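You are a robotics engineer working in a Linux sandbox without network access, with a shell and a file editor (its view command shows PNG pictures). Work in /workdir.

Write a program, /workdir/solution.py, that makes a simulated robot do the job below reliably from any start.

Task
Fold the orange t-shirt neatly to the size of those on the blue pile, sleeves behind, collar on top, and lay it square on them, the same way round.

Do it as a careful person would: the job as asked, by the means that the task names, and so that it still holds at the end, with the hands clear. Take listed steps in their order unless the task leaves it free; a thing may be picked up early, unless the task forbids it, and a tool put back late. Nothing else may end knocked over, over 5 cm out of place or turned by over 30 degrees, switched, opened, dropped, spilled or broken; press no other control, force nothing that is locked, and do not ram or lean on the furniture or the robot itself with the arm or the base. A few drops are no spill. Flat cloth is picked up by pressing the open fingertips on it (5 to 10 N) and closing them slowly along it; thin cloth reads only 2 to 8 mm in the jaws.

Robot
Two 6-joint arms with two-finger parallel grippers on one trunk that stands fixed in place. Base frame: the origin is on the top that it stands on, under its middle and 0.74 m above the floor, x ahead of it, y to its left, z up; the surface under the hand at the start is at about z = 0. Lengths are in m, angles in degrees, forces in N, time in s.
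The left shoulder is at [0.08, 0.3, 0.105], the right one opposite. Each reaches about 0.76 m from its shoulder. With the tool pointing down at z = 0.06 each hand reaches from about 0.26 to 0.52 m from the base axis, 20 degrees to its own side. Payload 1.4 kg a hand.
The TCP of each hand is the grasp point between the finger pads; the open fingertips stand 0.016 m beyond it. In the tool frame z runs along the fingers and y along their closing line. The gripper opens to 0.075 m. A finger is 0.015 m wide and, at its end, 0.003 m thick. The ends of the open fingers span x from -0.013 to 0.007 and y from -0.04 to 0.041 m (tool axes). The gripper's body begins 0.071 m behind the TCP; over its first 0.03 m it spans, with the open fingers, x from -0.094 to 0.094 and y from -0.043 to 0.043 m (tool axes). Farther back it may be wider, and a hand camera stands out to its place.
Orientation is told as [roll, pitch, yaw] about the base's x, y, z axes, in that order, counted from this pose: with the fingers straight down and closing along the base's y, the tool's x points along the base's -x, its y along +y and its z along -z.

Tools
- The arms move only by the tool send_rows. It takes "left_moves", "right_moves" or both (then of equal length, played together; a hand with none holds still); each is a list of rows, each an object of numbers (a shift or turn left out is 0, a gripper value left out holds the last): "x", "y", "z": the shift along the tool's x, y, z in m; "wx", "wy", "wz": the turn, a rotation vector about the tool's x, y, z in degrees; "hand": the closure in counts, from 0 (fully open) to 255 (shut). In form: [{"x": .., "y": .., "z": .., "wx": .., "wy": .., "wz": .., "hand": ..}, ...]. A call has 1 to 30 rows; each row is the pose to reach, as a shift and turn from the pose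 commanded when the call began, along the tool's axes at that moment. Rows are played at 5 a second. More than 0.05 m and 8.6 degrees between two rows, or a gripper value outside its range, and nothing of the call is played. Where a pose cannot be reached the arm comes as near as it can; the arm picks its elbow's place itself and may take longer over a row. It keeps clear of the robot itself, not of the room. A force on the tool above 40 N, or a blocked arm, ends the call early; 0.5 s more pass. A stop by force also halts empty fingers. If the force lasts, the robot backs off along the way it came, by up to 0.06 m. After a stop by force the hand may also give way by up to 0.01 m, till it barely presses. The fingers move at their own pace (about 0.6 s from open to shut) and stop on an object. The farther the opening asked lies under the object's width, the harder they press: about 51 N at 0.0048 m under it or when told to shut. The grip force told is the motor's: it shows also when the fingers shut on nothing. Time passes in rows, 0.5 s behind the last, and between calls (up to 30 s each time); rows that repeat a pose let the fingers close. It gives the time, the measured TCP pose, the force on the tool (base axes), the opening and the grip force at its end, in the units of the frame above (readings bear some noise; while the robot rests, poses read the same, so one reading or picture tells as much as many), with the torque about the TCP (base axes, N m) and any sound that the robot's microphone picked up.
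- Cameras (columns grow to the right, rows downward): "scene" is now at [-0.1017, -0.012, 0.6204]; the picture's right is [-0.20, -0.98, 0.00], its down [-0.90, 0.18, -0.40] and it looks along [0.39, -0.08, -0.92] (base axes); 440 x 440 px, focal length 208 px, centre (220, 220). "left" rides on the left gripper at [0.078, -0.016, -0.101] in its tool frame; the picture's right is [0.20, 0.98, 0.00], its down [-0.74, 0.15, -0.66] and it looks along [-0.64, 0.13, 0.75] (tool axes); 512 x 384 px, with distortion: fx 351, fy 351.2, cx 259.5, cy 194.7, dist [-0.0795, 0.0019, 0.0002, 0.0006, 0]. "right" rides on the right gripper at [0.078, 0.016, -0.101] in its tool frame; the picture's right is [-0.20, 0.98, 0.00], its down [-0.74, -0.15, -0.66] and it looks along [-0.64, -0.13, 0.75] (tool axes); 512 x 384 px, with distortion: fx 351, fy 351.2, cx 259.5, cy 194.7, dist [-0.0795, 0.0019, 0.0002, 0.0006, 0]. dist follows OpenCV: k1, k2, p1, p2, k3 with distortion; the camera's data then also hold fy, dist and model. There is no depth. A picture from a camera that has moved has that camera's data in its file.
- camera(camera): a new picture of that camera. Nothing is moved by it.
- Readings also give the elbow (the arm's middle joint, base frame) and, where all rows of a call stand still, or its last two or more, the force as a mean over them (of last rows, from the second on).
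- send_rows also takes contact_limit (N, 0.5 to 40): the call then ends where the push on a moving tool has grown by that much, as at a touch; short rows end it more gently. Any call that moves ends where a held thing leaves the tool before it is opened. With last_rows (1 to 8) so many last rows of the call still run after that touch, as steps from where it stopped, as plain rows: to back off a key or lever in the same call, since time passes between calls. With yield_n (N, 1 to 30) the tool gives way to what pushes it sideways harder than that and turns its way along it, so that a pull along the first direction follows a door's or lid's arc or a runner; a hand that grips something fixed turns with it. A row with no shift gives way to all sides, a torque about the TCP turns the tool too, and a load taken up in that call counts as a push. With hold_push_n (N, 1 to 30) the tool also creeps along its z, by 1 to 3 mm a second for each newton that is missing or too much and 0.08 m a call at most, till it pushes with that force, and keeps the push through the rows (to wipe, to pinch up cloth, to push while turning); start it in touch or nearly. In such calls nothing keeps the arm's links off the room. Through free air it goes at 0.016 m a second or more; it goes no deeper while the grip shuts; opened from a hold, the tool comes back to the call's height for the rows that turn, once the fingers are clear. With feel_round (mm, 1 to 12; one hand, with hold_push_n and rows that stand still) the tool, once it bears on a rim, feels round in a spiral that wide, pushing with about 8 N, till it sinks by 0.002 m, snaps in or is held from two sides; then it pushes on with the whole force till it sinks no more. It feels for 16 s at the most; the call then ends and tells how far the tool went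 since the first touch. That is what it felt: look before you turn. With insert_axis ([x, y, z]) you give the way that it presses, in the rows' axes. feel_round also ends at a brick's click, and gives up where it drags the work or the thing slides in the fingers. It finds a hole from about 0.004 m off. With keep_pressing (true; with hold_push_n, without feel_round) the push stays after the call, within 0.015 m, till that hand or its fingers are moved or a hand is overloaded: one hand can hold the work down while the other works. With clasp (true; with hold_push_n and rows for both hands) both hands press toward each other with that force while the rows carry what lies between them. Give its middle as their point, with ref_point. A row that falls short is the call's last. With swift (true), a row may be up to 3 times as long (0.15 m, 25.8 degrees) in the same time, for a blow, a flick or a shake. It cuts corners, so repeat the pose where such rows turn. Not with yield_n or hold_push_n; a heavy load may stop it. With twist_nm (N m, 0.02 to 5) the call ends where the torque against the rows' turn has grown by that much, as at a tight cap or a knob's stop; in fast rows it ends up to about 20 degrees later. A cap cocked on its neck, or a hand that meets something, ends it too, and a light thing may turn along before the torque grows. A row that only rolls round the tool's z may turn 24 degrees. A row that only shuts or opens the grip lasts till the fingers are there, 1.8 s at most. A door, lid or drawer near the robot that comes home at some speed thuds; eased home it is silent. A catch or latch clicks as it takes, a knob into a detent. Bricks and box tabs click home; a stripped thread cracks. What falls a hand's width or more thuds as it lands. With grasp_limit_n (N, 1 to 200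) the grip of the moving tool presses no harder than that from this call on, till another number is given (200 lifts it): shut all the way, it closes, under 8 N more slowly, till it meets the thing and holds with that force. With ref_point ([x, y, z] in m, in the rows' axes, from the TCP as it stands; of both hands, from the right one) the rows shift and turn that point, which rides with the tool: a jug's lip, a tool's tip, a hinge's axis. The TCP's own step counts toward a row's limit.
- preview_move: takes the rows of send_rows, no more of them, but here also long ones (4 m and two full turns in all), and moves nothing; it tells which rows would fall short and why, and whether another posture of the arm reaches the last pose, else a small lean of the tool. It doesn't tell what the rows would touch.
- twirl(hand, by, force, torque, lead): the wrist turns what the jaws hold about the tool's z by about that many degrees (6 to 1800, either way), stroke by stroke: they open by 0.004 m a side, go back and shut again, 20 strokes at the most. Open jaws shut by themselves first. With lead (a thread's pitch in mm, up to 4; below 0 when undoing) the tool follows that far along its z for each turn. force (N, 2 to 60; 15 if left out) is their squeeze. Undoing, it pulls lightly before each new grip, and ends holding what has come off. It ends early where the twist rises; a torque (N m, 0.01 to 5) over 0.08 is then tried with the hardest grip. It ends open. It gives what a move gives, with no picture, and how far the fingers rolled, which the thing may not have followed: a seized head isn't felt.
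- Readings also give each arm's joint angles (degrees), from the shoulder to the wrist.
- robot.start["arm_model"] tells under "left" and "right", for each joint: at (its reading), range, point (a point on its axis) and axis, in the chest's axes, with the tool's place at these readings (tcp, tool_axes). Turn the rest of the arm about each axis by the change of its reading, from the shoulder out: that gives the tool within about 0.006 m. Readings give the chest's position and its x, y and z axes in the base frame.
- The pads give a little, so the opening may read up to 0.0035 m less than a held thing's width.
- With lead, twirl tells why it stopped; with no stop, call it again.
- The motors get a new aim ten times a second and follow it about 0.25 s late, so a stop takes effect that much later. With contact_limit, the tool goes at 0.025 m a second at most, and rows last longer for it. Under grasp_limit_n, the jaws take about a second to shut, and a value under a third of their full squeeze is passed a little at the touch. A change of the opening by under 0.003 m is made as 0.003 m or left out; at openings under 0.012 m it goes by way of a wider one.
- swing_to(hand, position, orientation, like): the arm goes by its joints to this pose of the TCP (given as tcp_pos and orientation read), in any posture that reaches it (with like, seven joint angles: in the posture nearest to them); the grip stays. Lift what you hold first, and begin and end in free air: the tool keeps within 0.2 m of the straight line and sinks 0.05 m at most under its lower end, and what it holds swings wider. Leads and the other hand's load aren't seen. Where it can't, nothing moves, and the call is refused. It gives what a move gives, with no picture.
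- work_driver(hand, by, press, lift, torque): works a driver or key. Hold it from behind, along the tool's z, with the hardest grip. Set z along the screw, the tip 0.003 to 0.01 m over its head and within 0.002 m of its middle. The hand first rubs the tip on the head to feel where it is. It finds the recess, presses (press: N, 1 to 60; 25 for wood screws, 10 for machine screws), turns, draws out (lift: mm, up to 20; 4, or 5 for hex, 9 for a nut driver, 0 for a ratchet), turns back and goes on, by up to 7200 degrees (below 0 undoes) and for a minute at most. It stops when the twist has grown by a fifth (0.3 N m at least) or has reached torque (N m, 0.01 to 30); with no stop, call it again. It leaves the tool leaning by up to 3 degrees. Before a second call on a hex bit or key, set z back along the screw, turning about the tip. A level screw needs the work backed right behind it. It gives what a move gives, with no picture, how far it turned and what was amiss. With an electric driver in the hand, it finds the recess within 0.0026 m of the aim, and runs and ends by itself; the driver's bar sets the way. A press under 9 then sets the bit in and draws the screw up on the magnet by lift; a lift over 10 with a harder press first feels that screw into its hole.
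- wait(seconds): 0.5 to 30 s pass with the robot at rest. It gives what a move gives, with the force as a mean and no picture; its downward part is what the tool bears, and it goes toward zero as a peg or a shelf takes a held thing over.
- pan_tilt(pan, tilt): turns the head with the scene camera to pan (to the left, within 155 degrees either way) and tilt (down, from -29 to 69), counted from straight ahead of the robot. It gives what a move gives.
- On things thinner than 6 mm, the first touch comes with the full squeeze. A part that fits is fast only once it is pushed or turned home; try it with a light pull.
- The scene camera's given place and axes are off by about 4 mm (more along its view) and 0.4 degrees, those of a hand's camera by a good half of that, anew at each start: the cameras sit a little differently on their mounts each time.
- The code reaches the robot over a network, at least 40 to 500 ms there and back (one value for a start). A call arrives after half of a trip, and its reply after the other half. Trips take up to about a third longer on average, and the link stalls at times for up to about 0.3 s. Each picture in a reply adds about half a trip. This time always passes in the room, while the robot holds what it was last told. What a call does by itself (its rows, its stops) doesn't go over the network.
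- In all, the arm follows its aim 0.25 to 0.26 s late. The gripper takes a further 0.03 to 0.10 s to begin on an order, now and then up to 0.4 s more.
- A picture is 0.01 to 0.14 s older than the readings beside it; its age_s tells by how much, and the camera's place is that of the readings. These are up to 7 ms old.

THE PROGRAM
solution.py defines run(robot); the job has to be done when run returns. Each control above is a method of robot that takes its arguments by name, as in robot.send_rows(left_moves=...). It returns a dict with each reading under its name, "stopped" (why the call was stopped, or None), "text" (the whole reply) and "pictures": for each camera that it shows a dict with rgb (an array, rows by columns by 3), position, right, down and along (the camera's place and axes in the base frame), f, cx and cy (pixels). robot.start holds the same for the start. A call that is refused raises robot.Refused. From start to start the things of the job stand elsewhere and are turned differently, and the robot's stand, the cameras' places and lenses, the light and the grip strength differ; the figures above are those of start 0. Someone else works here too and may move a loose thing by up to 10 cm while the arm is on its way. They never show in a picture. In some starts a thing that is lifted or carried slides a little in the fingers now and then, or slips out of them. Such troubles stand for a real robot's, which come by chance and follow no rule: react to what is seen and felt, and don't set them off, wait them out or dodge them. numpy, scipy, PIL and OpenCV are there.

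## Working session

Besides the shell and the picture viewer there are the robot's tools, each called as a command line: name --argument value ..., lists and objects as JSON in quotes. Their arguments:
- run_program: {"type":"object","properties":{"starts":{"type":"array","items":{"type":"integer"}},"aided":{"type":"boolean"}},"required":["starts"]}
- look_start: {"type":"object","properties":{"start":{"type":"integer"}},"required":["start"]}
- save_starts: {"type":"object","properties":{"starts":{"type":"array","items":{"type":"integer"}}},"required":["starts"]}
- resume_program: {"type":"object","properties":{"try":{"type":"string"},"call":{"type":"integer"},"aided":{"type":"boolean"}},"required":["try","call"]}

Start 0 reads:
clock: 0.0
left_tcp_pos: [0.3943, 0.2964, 0.1152]
left_orientation: [-0.3, 1.8, 0.1]
left_ft_force: [0.3, 0.0, -0.6]
left_moment: [-0.01, 0.02, -0.02]
left_gripper_width: 0.075
left_grip_force: 0.0
left_joint angles: [0.4, 25.5, 0.0, 75.8, 80.5, 89.7, 0.4]
left_elbow: [0.1942, 0.2989, 0.3432]
right_tcp_pos: [0.3977, -0.2961, 0.1198]
right_orientation: [0.4, 1.9, 0.2]
right_ft_force: [0.6, 0.6, 0.9]
right_moment: [0.0, 0.0, 0.0]
right_gripper_width: 0.075
right_grip_force: 0.0
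right_joint angles: [0.4, 26.5, 0.0, 73.3, 82.0, 89.6, 0.2]
right_elbow: [0.1981, -0.2989, 0.3411]
chest position: [-0.0001, -0.0, 0.105]
chest axes: [[1.0, 0.0, 0.0], [0.0, 1.0, 0.0], [0.0, 0.0, 1.0]]
head pan, tilt: [-11.6, 66.3]
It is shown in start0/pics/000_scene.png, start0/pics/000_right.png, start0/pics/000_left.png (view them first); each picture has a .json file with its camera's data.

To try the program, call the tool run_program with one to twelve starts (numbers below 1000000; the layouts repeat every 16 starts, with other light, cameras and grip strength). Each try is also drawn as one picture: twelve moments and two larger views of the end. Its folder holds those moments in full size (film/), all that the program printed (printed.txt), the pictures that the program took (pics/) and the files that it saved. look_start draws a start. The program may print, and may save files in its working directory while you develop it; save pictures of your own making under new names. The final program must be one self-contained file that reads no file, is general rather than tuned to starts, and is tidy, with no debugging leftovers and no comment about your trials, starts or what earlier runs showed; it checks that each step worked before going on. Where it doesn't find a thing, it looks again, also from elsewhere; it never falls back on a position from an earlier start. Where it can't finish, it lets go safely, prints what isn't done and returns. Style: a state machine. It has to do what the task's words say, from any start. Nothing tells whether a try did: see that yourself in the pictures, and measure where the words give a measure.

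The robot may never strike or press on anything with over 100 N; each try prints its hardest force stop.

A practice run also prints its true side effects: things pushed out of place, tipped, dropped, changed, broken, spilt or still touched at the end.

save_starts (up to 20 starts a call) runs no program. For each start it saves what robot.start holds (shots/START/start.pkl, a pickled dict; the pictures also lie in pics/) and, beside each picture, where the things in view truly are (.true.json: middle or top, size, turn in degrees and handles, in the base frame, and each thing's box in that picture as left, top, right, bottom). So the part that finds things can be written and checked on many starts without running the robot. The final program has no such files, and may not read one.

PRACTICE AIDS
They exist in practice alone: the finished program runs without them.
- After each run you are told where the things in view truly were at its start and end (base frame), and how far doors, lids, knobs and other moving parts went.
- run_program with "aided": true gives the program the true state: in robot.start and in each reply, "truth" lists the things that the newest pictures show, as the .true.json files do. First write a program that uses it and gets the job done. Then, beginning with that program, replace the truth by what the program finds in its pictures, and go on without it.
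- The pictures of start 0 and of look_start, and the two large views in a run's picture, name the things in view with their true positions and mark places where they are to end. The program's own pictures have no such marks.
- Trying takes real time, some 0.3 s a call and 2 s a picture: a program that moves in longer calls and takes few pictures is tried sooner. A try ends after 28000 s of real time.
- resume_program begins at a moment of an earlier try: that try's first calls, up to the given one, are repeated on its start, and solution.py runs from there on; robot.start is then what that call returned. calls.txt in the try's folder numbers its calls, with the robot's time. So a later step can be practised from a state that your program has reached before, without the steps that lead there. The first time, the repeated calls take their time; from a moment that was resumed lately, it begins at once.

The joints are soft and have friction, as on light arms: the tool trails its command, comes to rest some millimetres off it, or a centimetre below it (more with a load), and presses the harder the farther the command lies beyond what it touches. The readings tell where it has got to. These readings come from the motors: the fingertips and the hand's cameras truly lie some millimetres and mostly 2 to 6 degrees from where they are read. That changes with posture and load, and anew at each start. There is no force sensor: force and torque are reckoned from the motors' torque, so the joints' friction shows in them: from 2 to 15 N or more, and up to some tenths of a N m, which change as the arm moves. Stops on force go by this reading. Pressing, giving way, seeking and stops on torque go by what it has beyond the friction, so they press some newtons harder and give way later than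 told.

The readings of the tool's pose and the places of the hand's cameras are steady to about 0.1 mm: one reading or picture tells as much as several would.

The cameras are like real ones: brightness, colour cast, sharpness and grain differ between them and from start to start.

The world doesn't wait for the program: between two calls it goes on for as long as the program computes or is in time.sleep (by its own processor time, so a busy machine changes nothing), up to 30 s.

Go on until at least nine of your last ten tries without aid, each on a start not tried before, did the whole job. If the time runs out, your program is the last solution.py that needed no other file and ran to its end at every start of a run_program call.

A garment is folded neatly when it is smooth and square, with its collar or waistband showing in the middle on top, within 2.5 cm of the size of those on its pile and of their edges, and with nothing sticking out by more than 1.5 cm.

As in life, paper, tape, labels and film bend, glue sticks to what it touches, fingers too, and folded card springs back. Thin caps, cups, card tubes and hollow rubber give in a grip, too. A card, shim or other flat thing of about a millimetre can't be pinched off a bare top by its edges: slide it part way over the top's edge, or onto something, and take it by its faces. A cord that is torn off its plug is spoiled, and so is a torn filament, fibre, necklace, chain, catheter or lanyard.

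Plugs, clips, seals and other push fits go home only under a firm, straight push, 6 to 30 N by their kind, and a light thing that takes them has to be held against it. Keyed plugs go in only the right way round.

```bash
cd /workdir; ls -laR . | head -50; cat start0/pics/*.json; nproc; free -g; python3 -V
```

```text
.:
total 16
drwxr-xr-x  4 agent agent 4096 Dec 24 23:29 .
drwxr-xr-x 22 root  root  4096 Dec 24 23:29 ..
drwxr-xr-x  2 agent agent 4096 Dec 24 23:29 pics
drwxr-xr-x  3 agent agent 4096 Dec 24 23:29 start0

./pics:
total 8
drwxr-xr-x 2 agent agent 4096 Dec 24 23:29 .
drwxr-xr-x 4 agent agent 4096 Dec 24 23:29 ..

./start0:
total 12
drwxr-xr-x 3 agent agent 4096 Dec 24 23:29 .
drwxr-xr-x 4 agent agent 4096 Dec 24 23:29 ..
drwxr-xr-x 2 agent agent 4096 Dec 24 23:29 pics

./start0/pics:
total 764
drwxr-xr-x 2 agent agent   4096 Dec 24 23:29 .
drwxr-xr-x 3 agent agent   4096 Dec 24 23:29 ..
-rw-r--r-- 1 agent agent    274 Jan  1  1970 000_left.json
-rw-r--r-- 1 agent agent 244474 Jan  1  1970 000_left.png
-rw-r--r-- 1 agent agent    278 Jan  1  1970 000_right.json
-rw-r--r-- 1 agent agent 268575 Jan  1  1970 000_right.png
-rw-r--r-- 1 agent agent    198 Jan  1  1970 000_scene.json
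-rw-r--r-- 1 agent agent 244356 Jan  1  1970 000_scene.png
{"position": [0.319, 0.2815, 0.2183], "right": [-0.2032, 0.9791, 0.0011], "down": [0.7589, 0.1568, 0.6321], "along": [0.6187, 0.1293, -0.7749], "f": 351.0, "cx": 259.5, "cy": 194.7, "fy": 351.2, "dist": [-0.0795, 0.0019, 0.0002, 0.0006, 0], "model": "radial", "age_s": 0.05}{"position": [0.3235, -0.2803, 0.2233], "right": [0.2008, 0.9796, 0.0001], "down": [0.7601, -0.1559, 0.6308], "along": [0.6179, -0.1266, -0.7759], "f": 351.0, "cx": 259.5, "cy": 194.7, "fy": 351.2, "dist": [-0.0795, 0.0019, 0.0002, 0.0006, 0], "model": "radial", "age_s": 0.026}{"position": [-0.1017, -0.012, 0.6204], "right": [-0.2015, -0.9795, 0.0], "down": [-0.8972, 0.1846, -0.4012], "along": [0.393, -0.0808, -0.916], "f": 207.5, "cx": 220.0, "cy": 220.0, "age_s": 0.032}2
               total        used        free      shared  buff/cache   available
Mem:               3           0           3           0           0           3
Swap:              0           0           0
Python 3.13.15
```

View /workdir/start0/pics/000_scene.png

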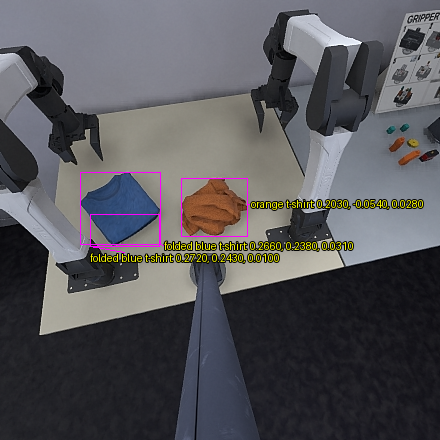

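View /workdir/start0/pics/000_right.png

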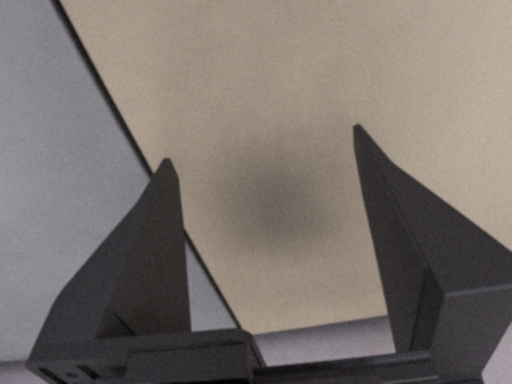

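View /workdir/start0/pics/000_left.png

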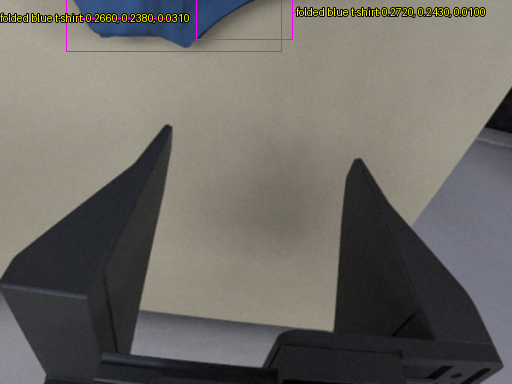

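save_starts --starts '[0,1,2,3,4,5,6,7,8,9,10,11,12,13,14,15]'

```text
shots/0: start.pkl, pics/000_scene.true.json, pics/000_right.true.json, pics/000_left.true.json
shots/1: start.pkl, pics/000_scene.true.json, pics/000_right.true.json, pics/000_left.true.json
shots/2: start.pkl, pics/000_scene.true.json, pics/000_right.true.json, pics/000_left.true.json
shots/3: start.pkl, pics/000_scene.true.json, pics/000_right.true.json, pics/000_left.true.json
shots/4: start.pkl, pics/000_scene.true.json, pics/000_right.true.json, pics/000_left.true.json
shots/5: start.pkl, pics/000_scene.true.json, pics/000_right.true.json, pics/000_left.true.json
shots/6: start.pkl, pics/000_scene.true.json, pics/000_right.true.json, pics/000_left.true.json
shots/7: start.pkl, pics/000_scene.true.json, pics/000_right.true.json, pics/000_left.true.json
shots/8: start.pkl, pics/000_scene.true.json, pics/000_right.true.json, pics/000_left.true.json
shots/9: start.pkl, pics/000_scene.true.json, pics/000_right.true.json, pics/000_left.true.json
shots/10: start.pkl, pics/000_scene.true.json, pics/000_right.true.json, pics/000_left.true.json
shots/11: start.pkl, pics/000_scene.true.json, pics/000_right.true.json, pics/000_left.true.json
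shots/12: start.pkl, pics/000_scene.true.json, pics/000_right.true.json, pics/000_left.true.json
shots/13: start.pkl, pics/000_scene.true.json, pics/000_right.true.json, pics/000_left.true.json
shots/14: start.pkl, pics/000_scene.true.json, pics/000_right.true.json, pics/000_left.true.json
shots/15: start.pkl, pics/000_scene.true.json, pics/000_right.true.json, pics/000_left.true.json
```

look_start --start 1

```text
clock: 0.0
left_tcp_pos: [0.3955, 0.2971, 0.1202]
left_orientation: [-0.2, 1.5, 0.2]
left_ft_force: [0.9, -0.4, -0.3]
left_moment: [-0.01, -0.03, -0.01]
left_gripper_width: 0.075
left_grip_force: 0.1
left_joint angles: [0.3, 25.6, 0.0, 74.5, 81.4, 89.8, 0.5]
left_elbow: [0.194, 0.299, 0.343]
right_tcp_pos: [0.3958, -0.2965, 0.1221]
right_orientation: [0.3, 2.2, 0.0]
right_ft_force: [-0.2, 0.8, 1.1]
right_moment: [-0.01, -0.01, 0.02]
right_gripper_width: 0.075
right_grip_force: 0.0
right_joint angles: [0.4, 26.4, 0.0, 73.0, 82.8, 89.7, 0.4]
right_elbow: [0.1981, -0.2989, 0.3411]
chest position: [0.0, -0.0001, 0.1049]
chest axes: [[1.0, 0.0, 0.0], [0.0, 1.0, 0.0], [0.0, 0.0, 1.0]]
head pan, tilt: [17.6, 60.1]
pictures: runs/002_start1/pics/000_scene.png, runs/002_start1/pics/000_right.png, runs/002_start1/pics/000_left.png
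```

```bash
cd /workdir; cat shots/0/pics/000_scene.true.json; echo; python3 -c "
import pickle,numpy as np
d=pickle.load(open('shots/0/start.pkl','rb'))
for k,v in d.items():
    if k=='pictures':
        for c,p in v.items(): print(c,{a:(b if a!='rgb' else b.shape) for a,b in p.items()})
    else: print(k,repr(v))
"
python3 -c "
from PIL import Image
W=Image.new('RGB',(440*4,330*4))
for i in range(16):
    W.paste(Image.open(f'shots/{i}/pics/000_scene.png').crop((0,20,440,350)),((i%4)*440,(i//4)*330))
W.save('/tmp/all.png')
"; pip list 2>/dev/null; which gcc g++ cc clang
```

```text
{"time_s": 0.0, "things": [{"name": "orange t-shirt", "centre": [0.203, -0.054, 0.028], "corners": [[0.123, 0.036, 0.013], [0.172, -0.162, 0.011], [0.312, -0.118, 0.008], [0.221, 0.044, 0.038]], "top_z": 0.073, "own_corners": [[0.143, -0.027, 0.002], [0.159, -0.118, 0.002], [0.186, -0.149, 0.001], [0.17, 0.034, 0.001]], "lies_open": 0.2, "neck": [0.299, -0.088, 0.002], "box": [181, 178, 247, 236]}, {"name": "folded blue t-shirt", "centre": [0.266, 0.238, 0.031], "size": [0.189, 0.229, 0.021], "yaw": -60.0, "tilt": 0, "foot_top_z": [0.021, 0.042], "box": [80, 172, 160, 244]}, {"name": "folded blue t-shirt", "centre": [0.272, 0.243, 0.01], "size": [0.189, 0.229, 0.021], "yaw": -62.0, "tilt": 0, "foot_top_z": [-0.002, 0.022], "box": [90, 214, 159, 246]}]}
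stopped None
text 'clock: 0.0\nleft_tcp_pos: [0.3943, 0.2964, 0.1152]\nleft_orientation: [-0.3, 1.8, 0.1]\nleft_ft_force: [0.3, 0.0, -0.6]\nleft_moment: [-0.01, 0.02, -0.02]\nleft_gripper_width: 0.075\nleft_grip_force: 0.0\nleft_joint angles: [0.4, 25.5, 0.0, 75.8, 80.5, 89.7, 0.4]\nleft_elbow: [0.1942, 0.2989, 0.3432]\nright_tcp_pos: [0.3977, -0.2961, 0.1198]\nright_orientation: [0.4, 1.9, 0.2]\nright_ft_force: [0.6, 0.6, 0.9]\nright_moment: [0.0, 0.0, 0.0]\nright_gripper_width: 0.075\nright_grip_force: 0.0\nright_joint angles: [0.4, 26.5, 0.0, 73.3, 82.0, 89.6, 0.2]\nright_elbow: [0.1981, -0.2989, 0.3411]\nchest position: [-0.0001, -0.0, 0.105]\nchest axes: [[1.0, 0.0, 0.0], [0.0, 1.0, 0.0], [0.0, 0.0, 1.0]]\nhead pan, tilt: [-11.6, 66.3]'
clock 0.0
left_tcp_pos [0.3943, 0.2964, 0.1152]
left_orientation [-0.3, 1.8, 0.1]
left_ft_force [0.3, 0.0, -0.6]
left_moment [-0.01, 0.02, -0.02]
left_gripper_width 0.075
left_grip_force 0.0
left_joint angles [0.4, 25.5, 0.0, 75.8, 80.5, 89.7, 0.4]
left_elbow [0.1942, 0.2989, 0.3432]
right_tcp_pos [0.3977, -0.2961, 0.1198]
right_orientation [0.4, 1.9, 0.2]
right_ft_force [0.6, 0.6, 0.9]
right_moment [0.0, 0.0, 0.0]
right_gripper_width 0.075
right_grip_force 0.0
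right_joint angles [0.4, 26.5, 0.0, 73.3, 82.0, 89.6, 0.2]
right_elbow [0.1981, -0.2989, 0.3411]
chest position [-0.0001, -0.0, 0.105]
chest axes [[1.0, 0.0, 0.0], [0.0, 1.0, 0.0], [0.0, 0.0, 1.0]]
head pan, tilt [-11.6, 66.3]
scene {'position': array([-0.1017, -0.012 ,  0.6204]), 'right': array([-0.2015, -0.9795,  0.    ]), 'down': array([-0.8972,  0.1846, -0.4012]), 'along': array([ 0.393 , -0.0808, -0.916 ]), 'f': 207.5, 'cx': 220.0, 'cy': 220.0, 'age_s': 0.032, 'rgb': (440, 440, 3)}
right {'position': array([ 0.3235, -0.2803,  0.2233]), 'right': array([2.008e-01, 9.796e-01, 1.000e-04]), 'down': array([ 0.7601, -0.1559,  0.6308]), 'along': array([ 0.6179, -0.1266, -0.7759]), 'f': 351.0, 'cx': 259.5, 'cy': 194.7, 'fy': 351.2, 'dist': array([-0.0795,  0.0019,  0.0002,  0.0006,  0.    ]), 'model': 'radial', 'age_s': 0.026, 'rgb': (384, 512, 3)}
left {'position': array([0.319 , 0.2815, 0.2183]), 'right': array([-0.2032,  0.9791,  0.0011]), 'down': array([0.7589, 0.1568, 0.6321]), 'along': array([ 0.6187,  0.1293, -0.7749]), 'f': 351.0, 'cx': 259.5, 'cy': 194.7, 'fy': 351.2, 'dist': array([-0.0795,  0.0019,  0.0002,  0.0006,  0.    ]), 'model': 'radial', 'age_s': 0.05, 'rgb': (384, 512, 3)}
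arm_model {'left': {'at': [0.37, 25.53, 0.0, 75.8, 80.48, 89.7, 0.42], 'range': [[-148.0, 173.0], [-88.0, 118.0], [0.0, 0.0], [2.0, 175.0], [-88.0, 88.0], [2.0, 178.0], [-118.0, 118.0]], 'point': [[0.06, 0.3, -0.0409], [0.08, 0.2998, 0.0], [0.08, 0.2998, 0.0], [0.1938, 0.2991, 0.2383], [0.4458, 0.2975, 0.2489], [0.4829, 0.2973, 0.1737], [0.4423, 0.2973, 0.1397]], 'axis': [[0.0, 0.0, -1.0], [0.0065, 1.0, 0.0], [0.0, 0.0, 0.0], [0.0065, 1.0, 0.0], [0.0065, 1.0, 0.0], [0.9995, -0.0065, -0.0317], [0.0317, 0.0051, 0.9995]], 'slides': [False, False, False, False, False, False, False], 'tcp': [0.3942, 0.2966, 0.0102], 'tool_axes': [[-0.9995, -0.0009, 0.0317], [-0.0011, 1.0, -0.0051], [-0.0317, -0.0051, -0.9995]]}, 'right': {'at': [0.42, 26.55, 0.0, 73.34, 82.01, 89.58, 0.24], 'range': [[-148.0, 173.0], [-88.0, 118.0], [0.0, 0.0], [2.0, 175.0], [-88.0, 88.0], [2.0, 178.0], [-118.0, 118.0]], 'point': [[0.06, -0.3, -0.0409], [0.08, -0.2998, 0.0], [0.08, -0.2998, 0.0], [0.198, -0.299, 0.2362], [0.4496, -0.2971, 0.2532], [0.4867, -0.2969, 0.178], [0.446, -0.2969, 0.144]], 'axis': [[0.0, 0.0, 1.0], [-0.0074, 1.0, 0.0], [0.0, 0.0, 0.0], [-0.0074, 1.0, 0.0], [-0.0074, 1.0, 0.0], [-0.9994, -0.0074, 0.0331], [-0.0331, 0.0072, -0.9994]], 'slides': [False, False, False, False, False, False, False], 'tcp': [0.3977, -0.2961, 0.0145], 'tool_axes': [[-0.9994, -0.0032, 0.0331], [-0.003, 1.0, 0.0073], [-0.0331, 0.0072, -0.9994]]}}which: no gcc in (/usr/local/sbin:/usr/local/bin:/usr/sbin:/usr/bin:/sbin:/bin)
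which: no g++ in (/usr/local/sbin:/usr/local/bin:/usr/sbin:/usr/bin:/sbin:/bin)
which: no cc in (/usr/local/sbin:/usr/local/bin:/usr/sbin:/usr/bin:/sbin:/bin)
which: no clang in (/usr/local/sbin:/usr/local/bin:/usr/sbin:/usr/bin:/sbin:/bin)
```

View /tmp/all.png

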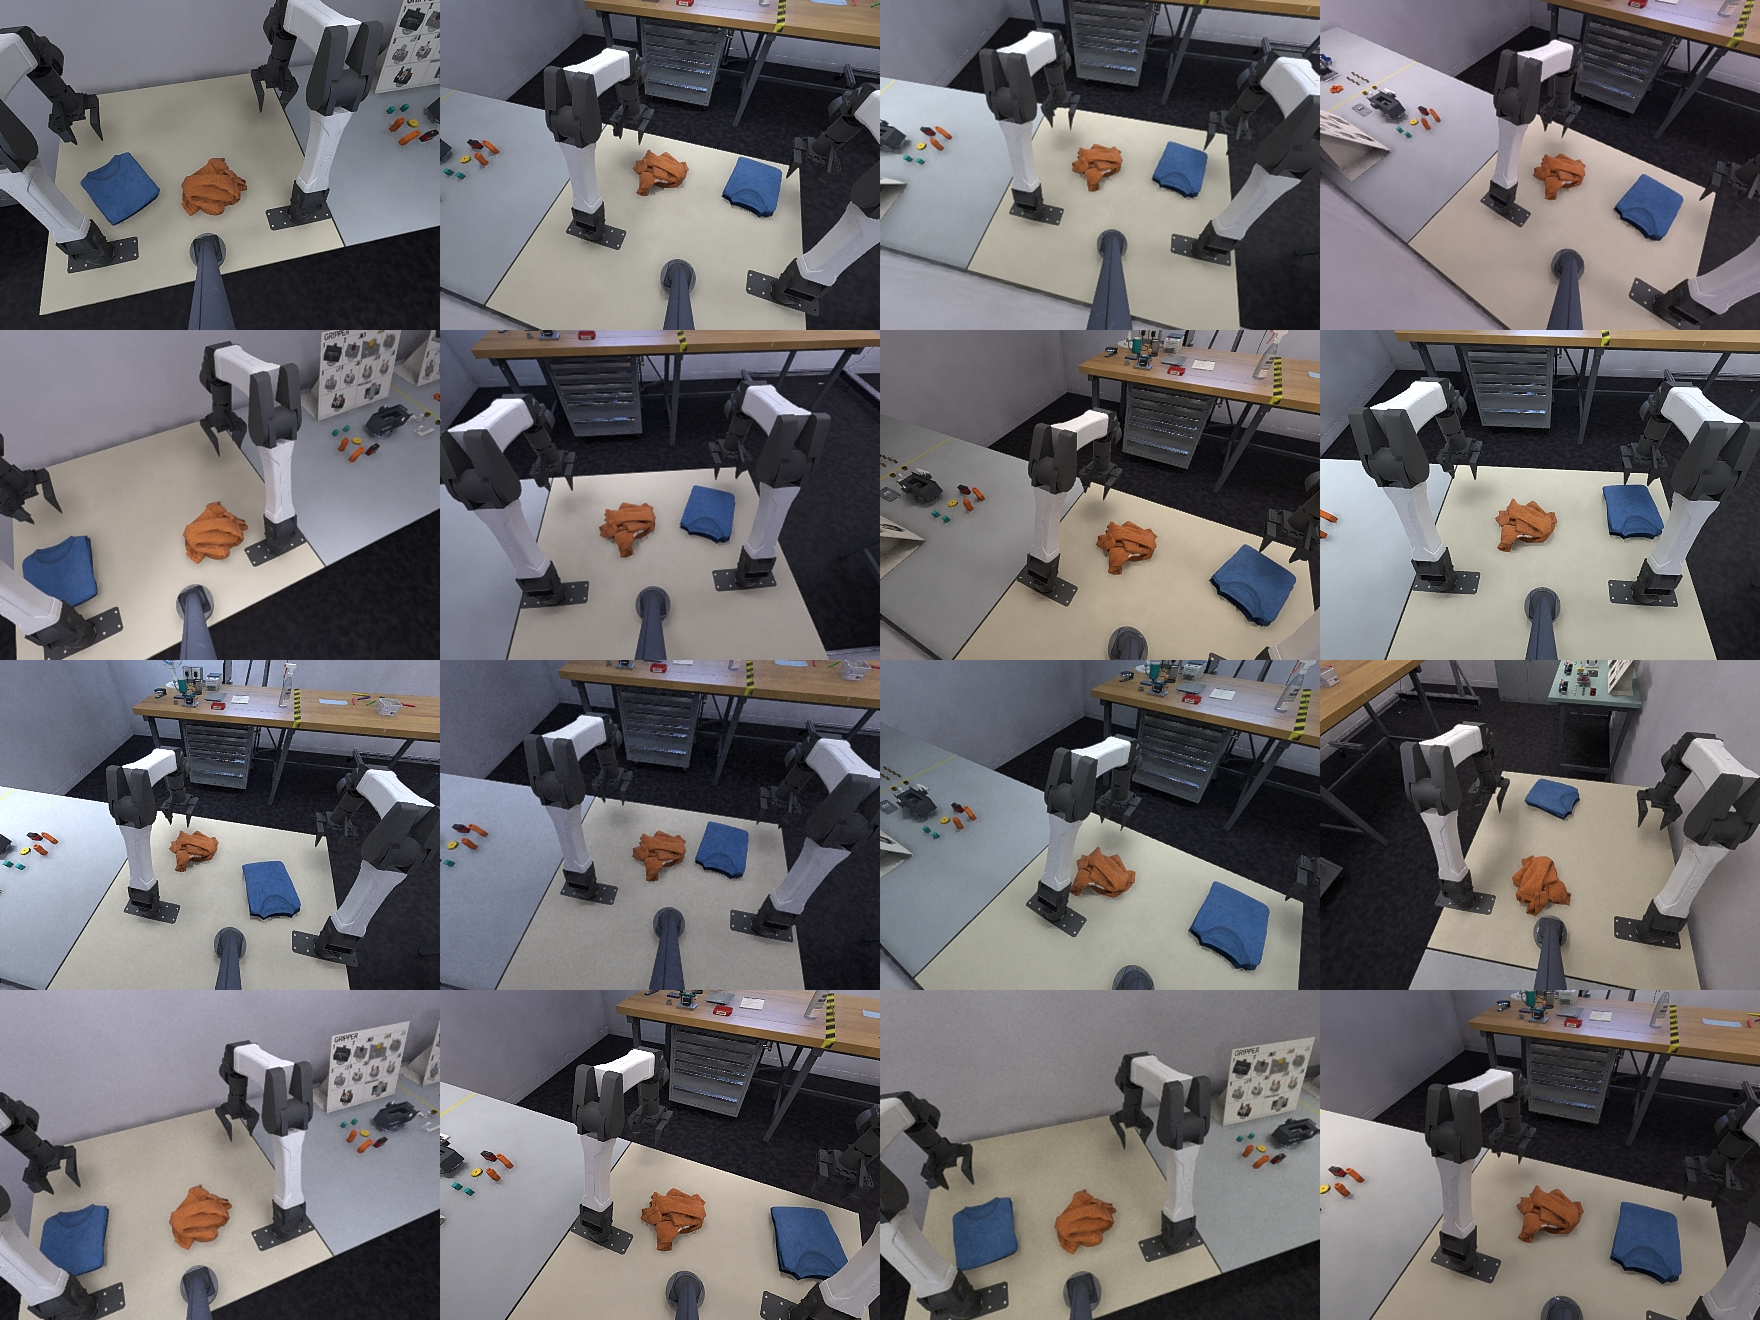

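```bash
cd /workdir; python3 -c "
import json,pickle
for i in range(16):
    d=json.load(open(f'shots/{i}/pics/000_scene.true.json'))
    s=pickle.load(open(f'shots/{i}/start.pkl','rb'))
    print(i, s['head pan, tilt'], s['pictures']['scene']['position'], s['pictures']['scene']['f'], s['arm_model']['left']['point'][0], s['arm_model']['right']['point'][0])
    for t in d['things']:
        t.pop('box'); print('   ',t)
"
python3 -c "
import importlib,pkgutil
print(sorted(m.name for m in pkgutil.iter_modules() if 'site-packages' in str(m.module_finder)))
import cv2,numpy,scipy;print(cv2.__version__,numpy.__version__,scipy.__version__)"
```

```text
0 [-11.6, 66.3] [-0.1017 -0.012   0.6204] 207.5 [0.06, 0.3, -0.0409] [0.06, -0.3, -0.0409]
    {'name': 'orange t-shirt', 'centre': [0.203, -0.054, 0.028], 'corners': [[0.123, 0.036, 0.013], [0.172, -0.162, 0.011], [0.312, -0.118, 0.008], [0.221, 0.044, 0.038]], 'top_z': 0.073, 'own_corners': [[0.143, -0.027, 0.002], [0.159, -0.118, 0.002], [0.186, -0.149, 0.001], [0.17, 0.034, 0.001]], 'lies_open': 0.2, 'neck': [0.299, -0.088, 0.002]}
    {'name': 'folded blue t-shirt', 'centre': [0.266, 0.238, 0.031], 'size': [0.189, 0.229, 0.021], 'yaw': -60.0, 'tilt': 0, 'foot_top_z': [0.021, 0.042]}
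    {'name': 'folded blue t-shirt', 'centre': [0.272, 0.243, 0.01], 'size': [0.189, 0.229, 0.021], 'yaw': -62.0, 'tilt': 0, 'foot_top_z': [-0.002, 0.022]}
1 [17.6, 60.1] [-0.096   0.0204  0.6274] 194.3 [0.06, 0.3, -0.0409] [0.06, -0.3, -0.0409]
    {'name': 'orange t-shirt', 'centre': [0.357, 0.169, 0.028], 'corners': [[0.442, 0.085, 0.013], [0.38, 0.279, 0.011], [0.244, 0.226, 0.008], [0.345, 0.07, 0.038]], 'top_z': 0.073, 'own_corners': [[0.418, 0.147, 0.002], [0.396, 0.236, 0.002], [0.367, 0.265, 0.001], [0.395, 0.084, 0.001]], 'lies_open': 0.2, 'neck': [0.258, 0.197, 0.002]}
    {'name': 'folded blue t-shirt', 'centre': [0.404, -0.183, 0.031], 'size': [0.189, 0.229, 0.021], 'yaw': 81.0, 'tilt': 0, 'foot_top_z': [0.021, 0.042]}
    {'name': 'folded blue t-shirt', 'centre': [0.394, -0.181, 0.01], 'size': [0.189, 0.229, 0.021], 'yaw': 78.0, 'tilt': 0, 'foot_top_z': [-0.002, 0.022]}
2 [13.4, 66.1] [-0.1018  0.0139  0.6207] 173.6 [0.06, 0.3, -0.0409] [0.06, -0.3, -0.0409]
    {'name': 'orange t-shirt', 'centre': [0.31, 0.121, 0.028], 'corners': [[0.42, 0.075, 0.013], [0.291, 0.232, 0.011], [0.184, 0.132, 0.008], [0.336, 0.025, 0.038]], 'top_z': 0.073, 'own_corners': [[0.375, 0.123, 0.002], [0.321, 0.198, 0.002], [0.284, 0.214, 0.001], [0.377, 0.056, 0.001]], 'lies_open': 0.2, 'neck': [0.208, 0.11, 0.002]}
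    {'name': 'folded blue t-shirt', 'centre': [0.365, -0.209, 0.031], 'size': [0.189, 0.229, 0.021], 'yaw': 78.0, 'tilt': 0, 'foot_top_z': [0.021, 0.042]}
    {'name': 'folded blue t-shirt', 'centre': [0.356, -0.207, 0.01], 'size': [0.189, 0.229, 0.021], 'yaw': 75.0, 'tilt': 0, 'foot_top_z': [-0.002, 0.022]}
3 [32.9, 63.2] [-0.1067  0.0344  0.6239] 177.3 [0.06, 0.3, -0.0409] [0.06, -0.3, -0.0409]
    {'name': 'orange t-shirt', 'centre': [0.297, 0.196, 0.028], 'corners': [[0.412, 0.164, 0.013], [0.265, 0.304, 0.011], [0.17, 0.192, 0.008], [0.334, 0.104, 0.038]], 'top_z': 0.073, 'own_corners': [[0.361, 0.206, 0.002], [0.299, 0.274, 0.002], [0.26, 0.286, 0.001], [0.371, 0.14, 0.001]], 'lies_open': 0.2, 'neck': [0.197, 0.173, 0.002]}
    {'name': 'folded blue t-shirt', 'centre': [0.352, -0.151, 0.031], 'size': [0.189, 0.229, 0.021], 'yaw': 81.0, 'tilt': 0, 'foot_top_z': [0.021, 0.042]}
    {'name': 'folded blue t-shirt', 'centre': [0.342, -0.148, 0.01], 'size': [0.189, 0.229, 0.021], 'yaw': 78.0, 'tilt': 0, 'foot_top_z': [-0.002, 0.022]}
4 [-25.1, 62.6] [-0.1019 -0.0272  0.6245] 211.5 [0.06, 0.3, -0.0409] [0.06, -0.3, -0.0409]
    {'name': 'orange t-shirt', 'centre': [0.183, -0.14, 0.028], 'corners': [[0.108, -0.046, 0.013], [0.147, -0.246, 0.011], [0.288, -0.21, 0.008], [0.206, -0.043, 0.038]], 'top_z': 0.073, 'own_corners': [[0.125, -0.11, 0.002], [0.136, -0.202, 0.002], [0.161, -0.234, 0.001], [0.156, -0.051, 0.001]], 'lies_open': 0.2, 'neck': [0.277, -0.18, 0.002]}
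    {'name': 'folded blue t-shirt', 'centre': [0.247, 0.321, 0.031], 'size': [0.189, 0.229, 0.021], 'yaw': -88.0, 'tilt': 0, 'foot_top_z': [0.021, 0.042]}
    {'name': 'folded blue t-shirt', 'centre': [0.257, 0.325, 0.01], 'size': [0.189, 0.229, 0.021], 'yaw': -91.0, 'tilt': 0, 'foot_top_z': [-0.002, 0.022]}
5 [-5.0, 60.5] [-0.0936 -0.0058  0.6268] 193.0 [0.06, 0.3, -0.0409] [0.06, -0.3, -0.0409]
    {'name': 'orange t-shirt', 'centre': [0.285, 0.068, 0.028], 'corners': [[0.386, 0.004, 0.013], [0.286, 0.18, 0.011], [0.163, 0.101, 0.008], [0.295, -0.031, 0.038]], 'top_z': 0.073, 'own_corners': [[0.35, 0.059, 0.002], [0.31, 0.142, 0.002], [0.276, 0.164, 0.001], [0.34, -0.007, 0.001]], 'lies_open': 0.2, 'neck': [0.184, 0.075, 0.002]}
    {'name': 'folded blue t-shirt', 'centre': [0.315, -0.233, 0.031], 'size': [0.189, 0.229, 0.021], 'yaw': 67.0, 'tilt': 0, 'foot_top_z': [0.021, 0.042]}
    {'name': 'folded blue t-shirt', 'centre': [0.306, -0.238, 0.01], 'size': [0.189, 0.229, 0.021], 'yaw': 64.0, 'tilt': 0, 'foot_top_z': [-0.002, 0.022]}
6 [25.6, 53.3] [-0.0927  0.0322  0.6359] 206.6 [0.06, 0.3, -0.0409] [0.06, -0.3, -0.0409]
    {'name': 'orange t-shirt', 'centre': [0.305, 0.12, 0.028], 'corners': [[0.412, 0.068, 0.013], [0.292, 0.232, 0.011], [0.179, 0.139, 0.008], [0.325, 0.023, 0.038]], 'top_z': 0.073, 'own_corners': [[0.37, 0.119, 0.002], [0.321, 0.196, 0.002], [0.284, 0.215, 0.001], [0.368, 0.052, 0.001]], 'lies_open': 0.2, 'neck': [0.203, 0.116, 0.002]}
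    {'name': 'folded blue t-shirt', 'centre': [0.347, -0.284, 0.031], 'size': [0.189, 0.229, 0.021], 'yaw': 66.0, 'tilt': 0, 'foot_top_z': [0.021, 0.042]}
    {'name': 'folded blue t-shirt', 'centre': [0.338, -0.289, 0.01], 'size': [0.189, 0.229, 0.021], 'yaw': 64.0, 'tilt': 0, 'foot_top_z': [-0.002, 0.022]}
7 [3.2, 60.4] [-0.0933  0.0037  0.627 ] 199.8 [0.06, 0.3, -0.0409] [0.06, -0.3, -0.0409]
    {'name': 'orange t-shirt', 'centre': [0.272, 0.077, 0.028], 'corners': [[0.331, -0.028, 0.013], [0.324, 0.176, 0.011], [0.179, 0.162, 0.008], [0.234, -0.015, 0.038]], 'top_z': 0.073, 'own_corners': [[0.325, 0.038, 0.002], [0.328, 0.13, 0.002], [0.308, 0.166, 0.001], [0.285, -0.016, 0.001]], 'lies_open': 0.2, 'neck': [0.185, 0.13, 0.002]}
    {'name': 'folded blue t-shirt', 'centre': [0.353, -0.303, 0.031], 'size': [0.189, 0.229, 0.021], 'yaw': 95.0, 'tilt': 0, 'foot_top_z': [0.021, 0.042]}
    {'name': 'folded blue t-shirt', 'centre': [0.341, -0.31, 0.01], 'size': [0.189, 0.229, 0.021], 'yaw': 93.0, 'tilt': 0, 'foot_top_z': [-0.002, 0.022]}
8 [12.2, 56.1] [-0.09    0.0152  0.6322] 173.9 [0.06, 0.3, -0.0409] [0.06, -0.3, -0.0409]
    {'name': 'orange t-shirt', 'centre': [0.347, 0.228, 0.028], 'corners': [[0.439, 0.151, 0.013], [0.361, 0.339, 0.011], [0.23, 0.275, 0.008], [0.344, 0.128, 0.038]], 'top_z': 0.073, 'own_corners': [[0.41, 0.211, 0.002], [0.381, 0.298, 0.002], [0.35, 0.325, 0.001], [0.392, 0.146, 0.001]], 'lies_open': 0.21, 'neck': [0.247, 0.248, 0.002]}
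    {'name': 'folded blue t-shirt', 'centre': [0.226, -0.108, 0.031], 'size': [0.189, 0.229, 0.021], 'yaw': 109.0, 'tilt': 0, 'foot_top_z': [0.021, 0.042]}
    {'name': 'folded blue t-shirt', 'centre': [0.218, -0.118, 0.01], 'size': [0.189, 0.229, 0.021], 'yaw': 106.0, 'tilt': 0, 'foot_top_z': [-0.002, 0.022]}
9 [11.5, 61.5] [-0.0957  0.0131  0.6258] 180.1 [0.06, 0.3, -0.0409] [0.06, -0.3, -0.0409]
    {'name': 'orange t-shirt', 'centre': [0.259, 0.08, 0.028], 'corners': [[0.362, 0.017, 0.013], [0.257, 0.192, 0.011], [0.136, 0.109, 0.008], [0.271, -0.019, 0.038]], 'top_z': 0.073, 'own_corners': [[0.324, 0.072, 0.002], [0.282, 0.153, 0.002], [0.248, 0.175, 0.001], [0.316, 0.005, 0.001]], 'lies_open': 0.21, 'neck': [0.157, 0.084, 0.002]}
    {'name': 'folded blue t-shirt', 'centre': [0.326, -0.16, 0.031], 'size': [0.189, 0.229, 0.021], 'yaw': 81.0, 'tilt': 0, 'foot_top_z': [0.021, 0.042]}
    {'name': 'folded blue t-shirt', 'centre': [0.317, -0.157, 0.01], 'size': [0.189, 0.229, 0.021], 'yaw': 79.0, 'tilt': 0, 'foot_top_z': [-0.002, 0.022]}
10 [31.8, 53.8] [-0.097   0.0391  0.6352] 212.1 [0.06, 0.3, -0.0409] [0.06, -0.3, -0.0409]
    {'name': 'orange t-shirt', 'centre': [0.249, 0.245, 0.028], 'corners': [[0.323, 0.151, 0.013], [0.286, 0.351, 0.011], [0.144, 0.316, 0.008], [0.225, 0.148, 0.038]], 'top_z': 0.073, 'own_corners': [[0.307, 0.215, 0.002], [0.296, 0.306, 0.002], [0.272, 0.339, 0.001], [0.276, 0.156, 0.001]], 'lies_open': 0.2, 'neck': [0.155, 0.285, 0.002]}
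    {'name': 'folded blue t-shirt', 'centre': [0.309, -0.168, 0.031], 'size': [0.189, 0.229, 0.021], 'yaw': 87.0, 'tilt': 0, 'foot_top_z': [0.021, 0.042]}
    {'name': 'folded blue t-shirt', 'centre': [0.299, -0.168, 0.01], 'size': [0.189, 0.229, 0.021], 'yaw': 84.0, 'tilt': 0, 'foot_top_z': [-0.002, 0.022]}
11 [10.0, 59.7] [-0.0934  0.0117  0.6278] 189.0 [0.06, 0.3, -0.0409] [0.06, -0.3, -0.0409]
    {'name': 'orange t-shirt', 'centre': [0.16, 0.06, 0.028], 'corners': [[0.246, 0.144, 0.013], [0.051, 0.087, 0.011], [0.1, -0.051, 0.008], [0.259, 0.047, 0.038]], 'top_z': 0.073, 'own_corners': [[0.184, 0.121, 0.002], [0.094, 0.101, 0.002], [0.064, 0.074, 0.001], [0.246, 0.096, 0.001]], 'lies_open': 0.21, 'neck': [0.13, -0.037, 0.002]}
    {'name': 'folded blue t-shirt', 'centre': [0.587, 0.073, 0.031], 'size': [0.189, 0.229, 0.021], 'yaw': 165.0, 'tilt': 0, 'foot_top_z': [0.021, 0.042]}
    {'name': 'folded blue t-shirt', 'centre': [0.587, 0.064, 0.01], 'size': [0.189, 0.229, 0.021], 'yaw': 162.0, 'tilt': 0, 'foot_top_z': [-0.002, 0.022]}
12 [-21.2, 57.7] [-0.0948 -0.0253  0.6302] 202.0 [0.06, 0.3, -0.0409] [0.06, -0.3, -0.0409]
    {'name': 'orange t-shirt', 'centre': [0.205, -0.067, 0.028], 'corners': [[0.11, 0.006, 0.013], [0.194, -0.179, 0.011], [0.324, -0.111, 0.008], [0.205, 0.032, 0.038]], 'top_z': 0.073, 'own_corners': [[0.141, -0.052, 0.002], [0.174, -0.138, 0.002], [0.205, -0.164, 0.001], [0.157, 0.013, 0.001]], 'lies_open': 0.2, 'neck': [0.306, -0.084, 0.002]}
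    {'name': 'folded blue t-shirt', 'centre': [0.261, 0.311, 0.031], 'size': [0.189, 0.229, 0.021], 'yaw': -95.0, 'tilt': 0, 'foot_top_z': [0.021, 0.042]}
    {'name': 'folded blue t-shirt', 'centre': [0.271, 0.31, 0.01], 'size': [0.189, 0.229, 0.021], 'yaw': -97.0, 'tilt': 0, 'foot_top_z': [-0.002, 0.022]}
13 [23.1, 57.1] [-0.0952  0.0277  0.6309] 207.9 [0.06, 0.3, -0.0409] [0.06, -0.3, -0.0409]
    {'name': 'orange t-shirt', 'centre': [0.205, 0.106, 0.028], 'corners': [[0.316, 0.062, 0.013], [0.184, 0.216, 0.011], [0.078, 0.115, 0.008], [0.232, 0.011, 0.038]], 'top_z': 0.073, 'own_corners': [[0.27, 0.109, 0.002], [0.215, 0.183, 0.002], [0.178, 0.199, 0.001], [0.273, 0.042, 0.001]], 'lies_open': 0.2, 'neck': [0.103, 0.094, 0.002]}
    {'name': 'folded blue t-shirt', 'centre': [0.277, -0.289, 0.031], 'size': [0.189, 0.229, 0.021], 'yaw': 109.0, 'tilt': 0, 'foot_top_z': [0.021, 0.042]}
    {'name': 'folded blue t-shirt', 'centre': [0.268, -0.299, 0.01], 'size': [0.189, 0.229, 0.021], 'yaw': 106.0, 'tilt': 0, 'foot_top_z': [-0.002, 0.022]}
14 [-16.9, 55.9] [-0.0912 -0.0209  0.6325] 203.6 [0.06, 0.3, -0.0409] [0.06, -0.3, -0.0409]
    {'name': 'orange t-shirt', 'centre': [0.212, -0.058, 0.028], 'corners': [[0.111, 0.008, 0.013], [0.21, -0.17, 0.011], [0.334, -0.092, 0.008], [0.204, 0.041, 0.038]], 'top_z': 0.073, 'own_corners': [[0.147, -0.048, 0.002], [0.186, -0.131, 0.002], [0.22, -0.154, 0.001], [0.158, 0.018, 0.001]], 'lies_open': 0.2, 'neck': [0.313, -0.066, 0.002]}
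    {'name': 'folded blue t-shirt', 'centre': [0.263, 0.251, 0.031], 'size': [0.189, 0.229, 0.021], 'yaw': -84.0, 'tilt': 0, 'foot_top_z': [0.021, 0.042]}
    {'name': 'folded blue t-shirt', 'centre': [0.275, 0.26, 0.01], 'size': [0.189, 0.229, 0.021], 'yaw': -86.0, 'tilt': 0, 'foot_top_z': [-0.002, 0.022]}
15 [18.1, 51.8] [-0.0878  0.0235  0.6377] 221.6 [0.06, 0.3, -0.0409] [0.06, -0.3, -0.0409]
    {'name': 'orange t-shirt', 'centre': [0.281, 0.118, 0.028], 'corners': [[0.36, 0.028, 0.013], [0.313, 0.226, 0.011], [0.173, 0.184, 0.008], [0.262, 0.021, 0.038]], 'top_z': 0.073, 'own_corners': [[0.341, 0.092, 0.002], [0.326, 0.182, 0.002], [0.299, 0.213, 0.001], [0.313, 0.031, 0.001]], 'lies_open': 0.21, 'neck': [0.185, 0.153, 0.002]}
    {'name': 'folded blue t-shirt', 'centre': [0.286, -0.184, 0.031], 'size': [0.189, 0.229, 0.021], 'yaw': 89.0, 'tilt': 0, 'foot_top_z': [0.021, 0.042]}
    {'name': 'folded blue t-shirt', 'centre': [0.276, -0.186, 0.01], 'size': [0.189, 0.229, 0.021], 'yaw': 87.0, 'tilt': 0, 'foot_top_z': [-0.002, 0.022]}
['OpenGL', 'PIL', 'absl', 'etils', 'fsspec', 'glfw', 'importlib_resources', 'mujoco', 'numpy', 'scipy', 'typing_extensions', 'zipp']
4.12.0 2.3.5 1.16.1
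```

```bash
mkdir -p /workdir/dev; cd /workdir; cat > dev/top.py <<'E'
import numpy as np, cv2, pickle
def topview(p, z=0.0, res=0.003, X=(-0.25,0.9), Y=(-0.65,0.65)):
    xs=np.arange(X[1],X[0],-res); ys=np.arange(Y[1],Y[0],-res)
    P=np.stack([*np.meshgrid(xs,ys,indexing='ij'),np.full((len(xs),len(ys)),z)],-1)-p['position']
    d=P@p['along']; d=np.maximum(d,1e-3)
    u=P@p['right']/d*p['f']+p['cx']; v=P@p['down']/d*p['f']+p['cy']
    return cv2.remap(p['rgb'],u.astype('f'),v.astype('f'),cv2.INTER_LINEAR)
if __name__=='__main__':
    ims=[]
    for i in range(16):
        s=pickle.load(open(f'shots/{i}/start.pkl','rb'))
        t=topview(s['pictures']['scene']).copy()
        for x in np.arange(0,0.81,0.2): cv2.line(t,(0,int((0.9-x)/.003)),(500,int((0.9-x)/.003)),(0,255,0),1)
        for y in np.arange(-.6,0.61,0.2): cv2.line(t,(int((0.65-y)/.003),0),(int((0.65-y)/.003),500),(0,255,0),1)
        cv2.putText(t,str(i),(5,25),0,1,(255,0,0),2)
        ims.append(t)
    W=np.vstack([np.hstack(ims[i:i+4]) for i in range(0,16,4)])
    cv2.imwrite('/tmp/all.png',W[...,::-1])
E
python3 dev/top.py
```

```text
(no output)
```

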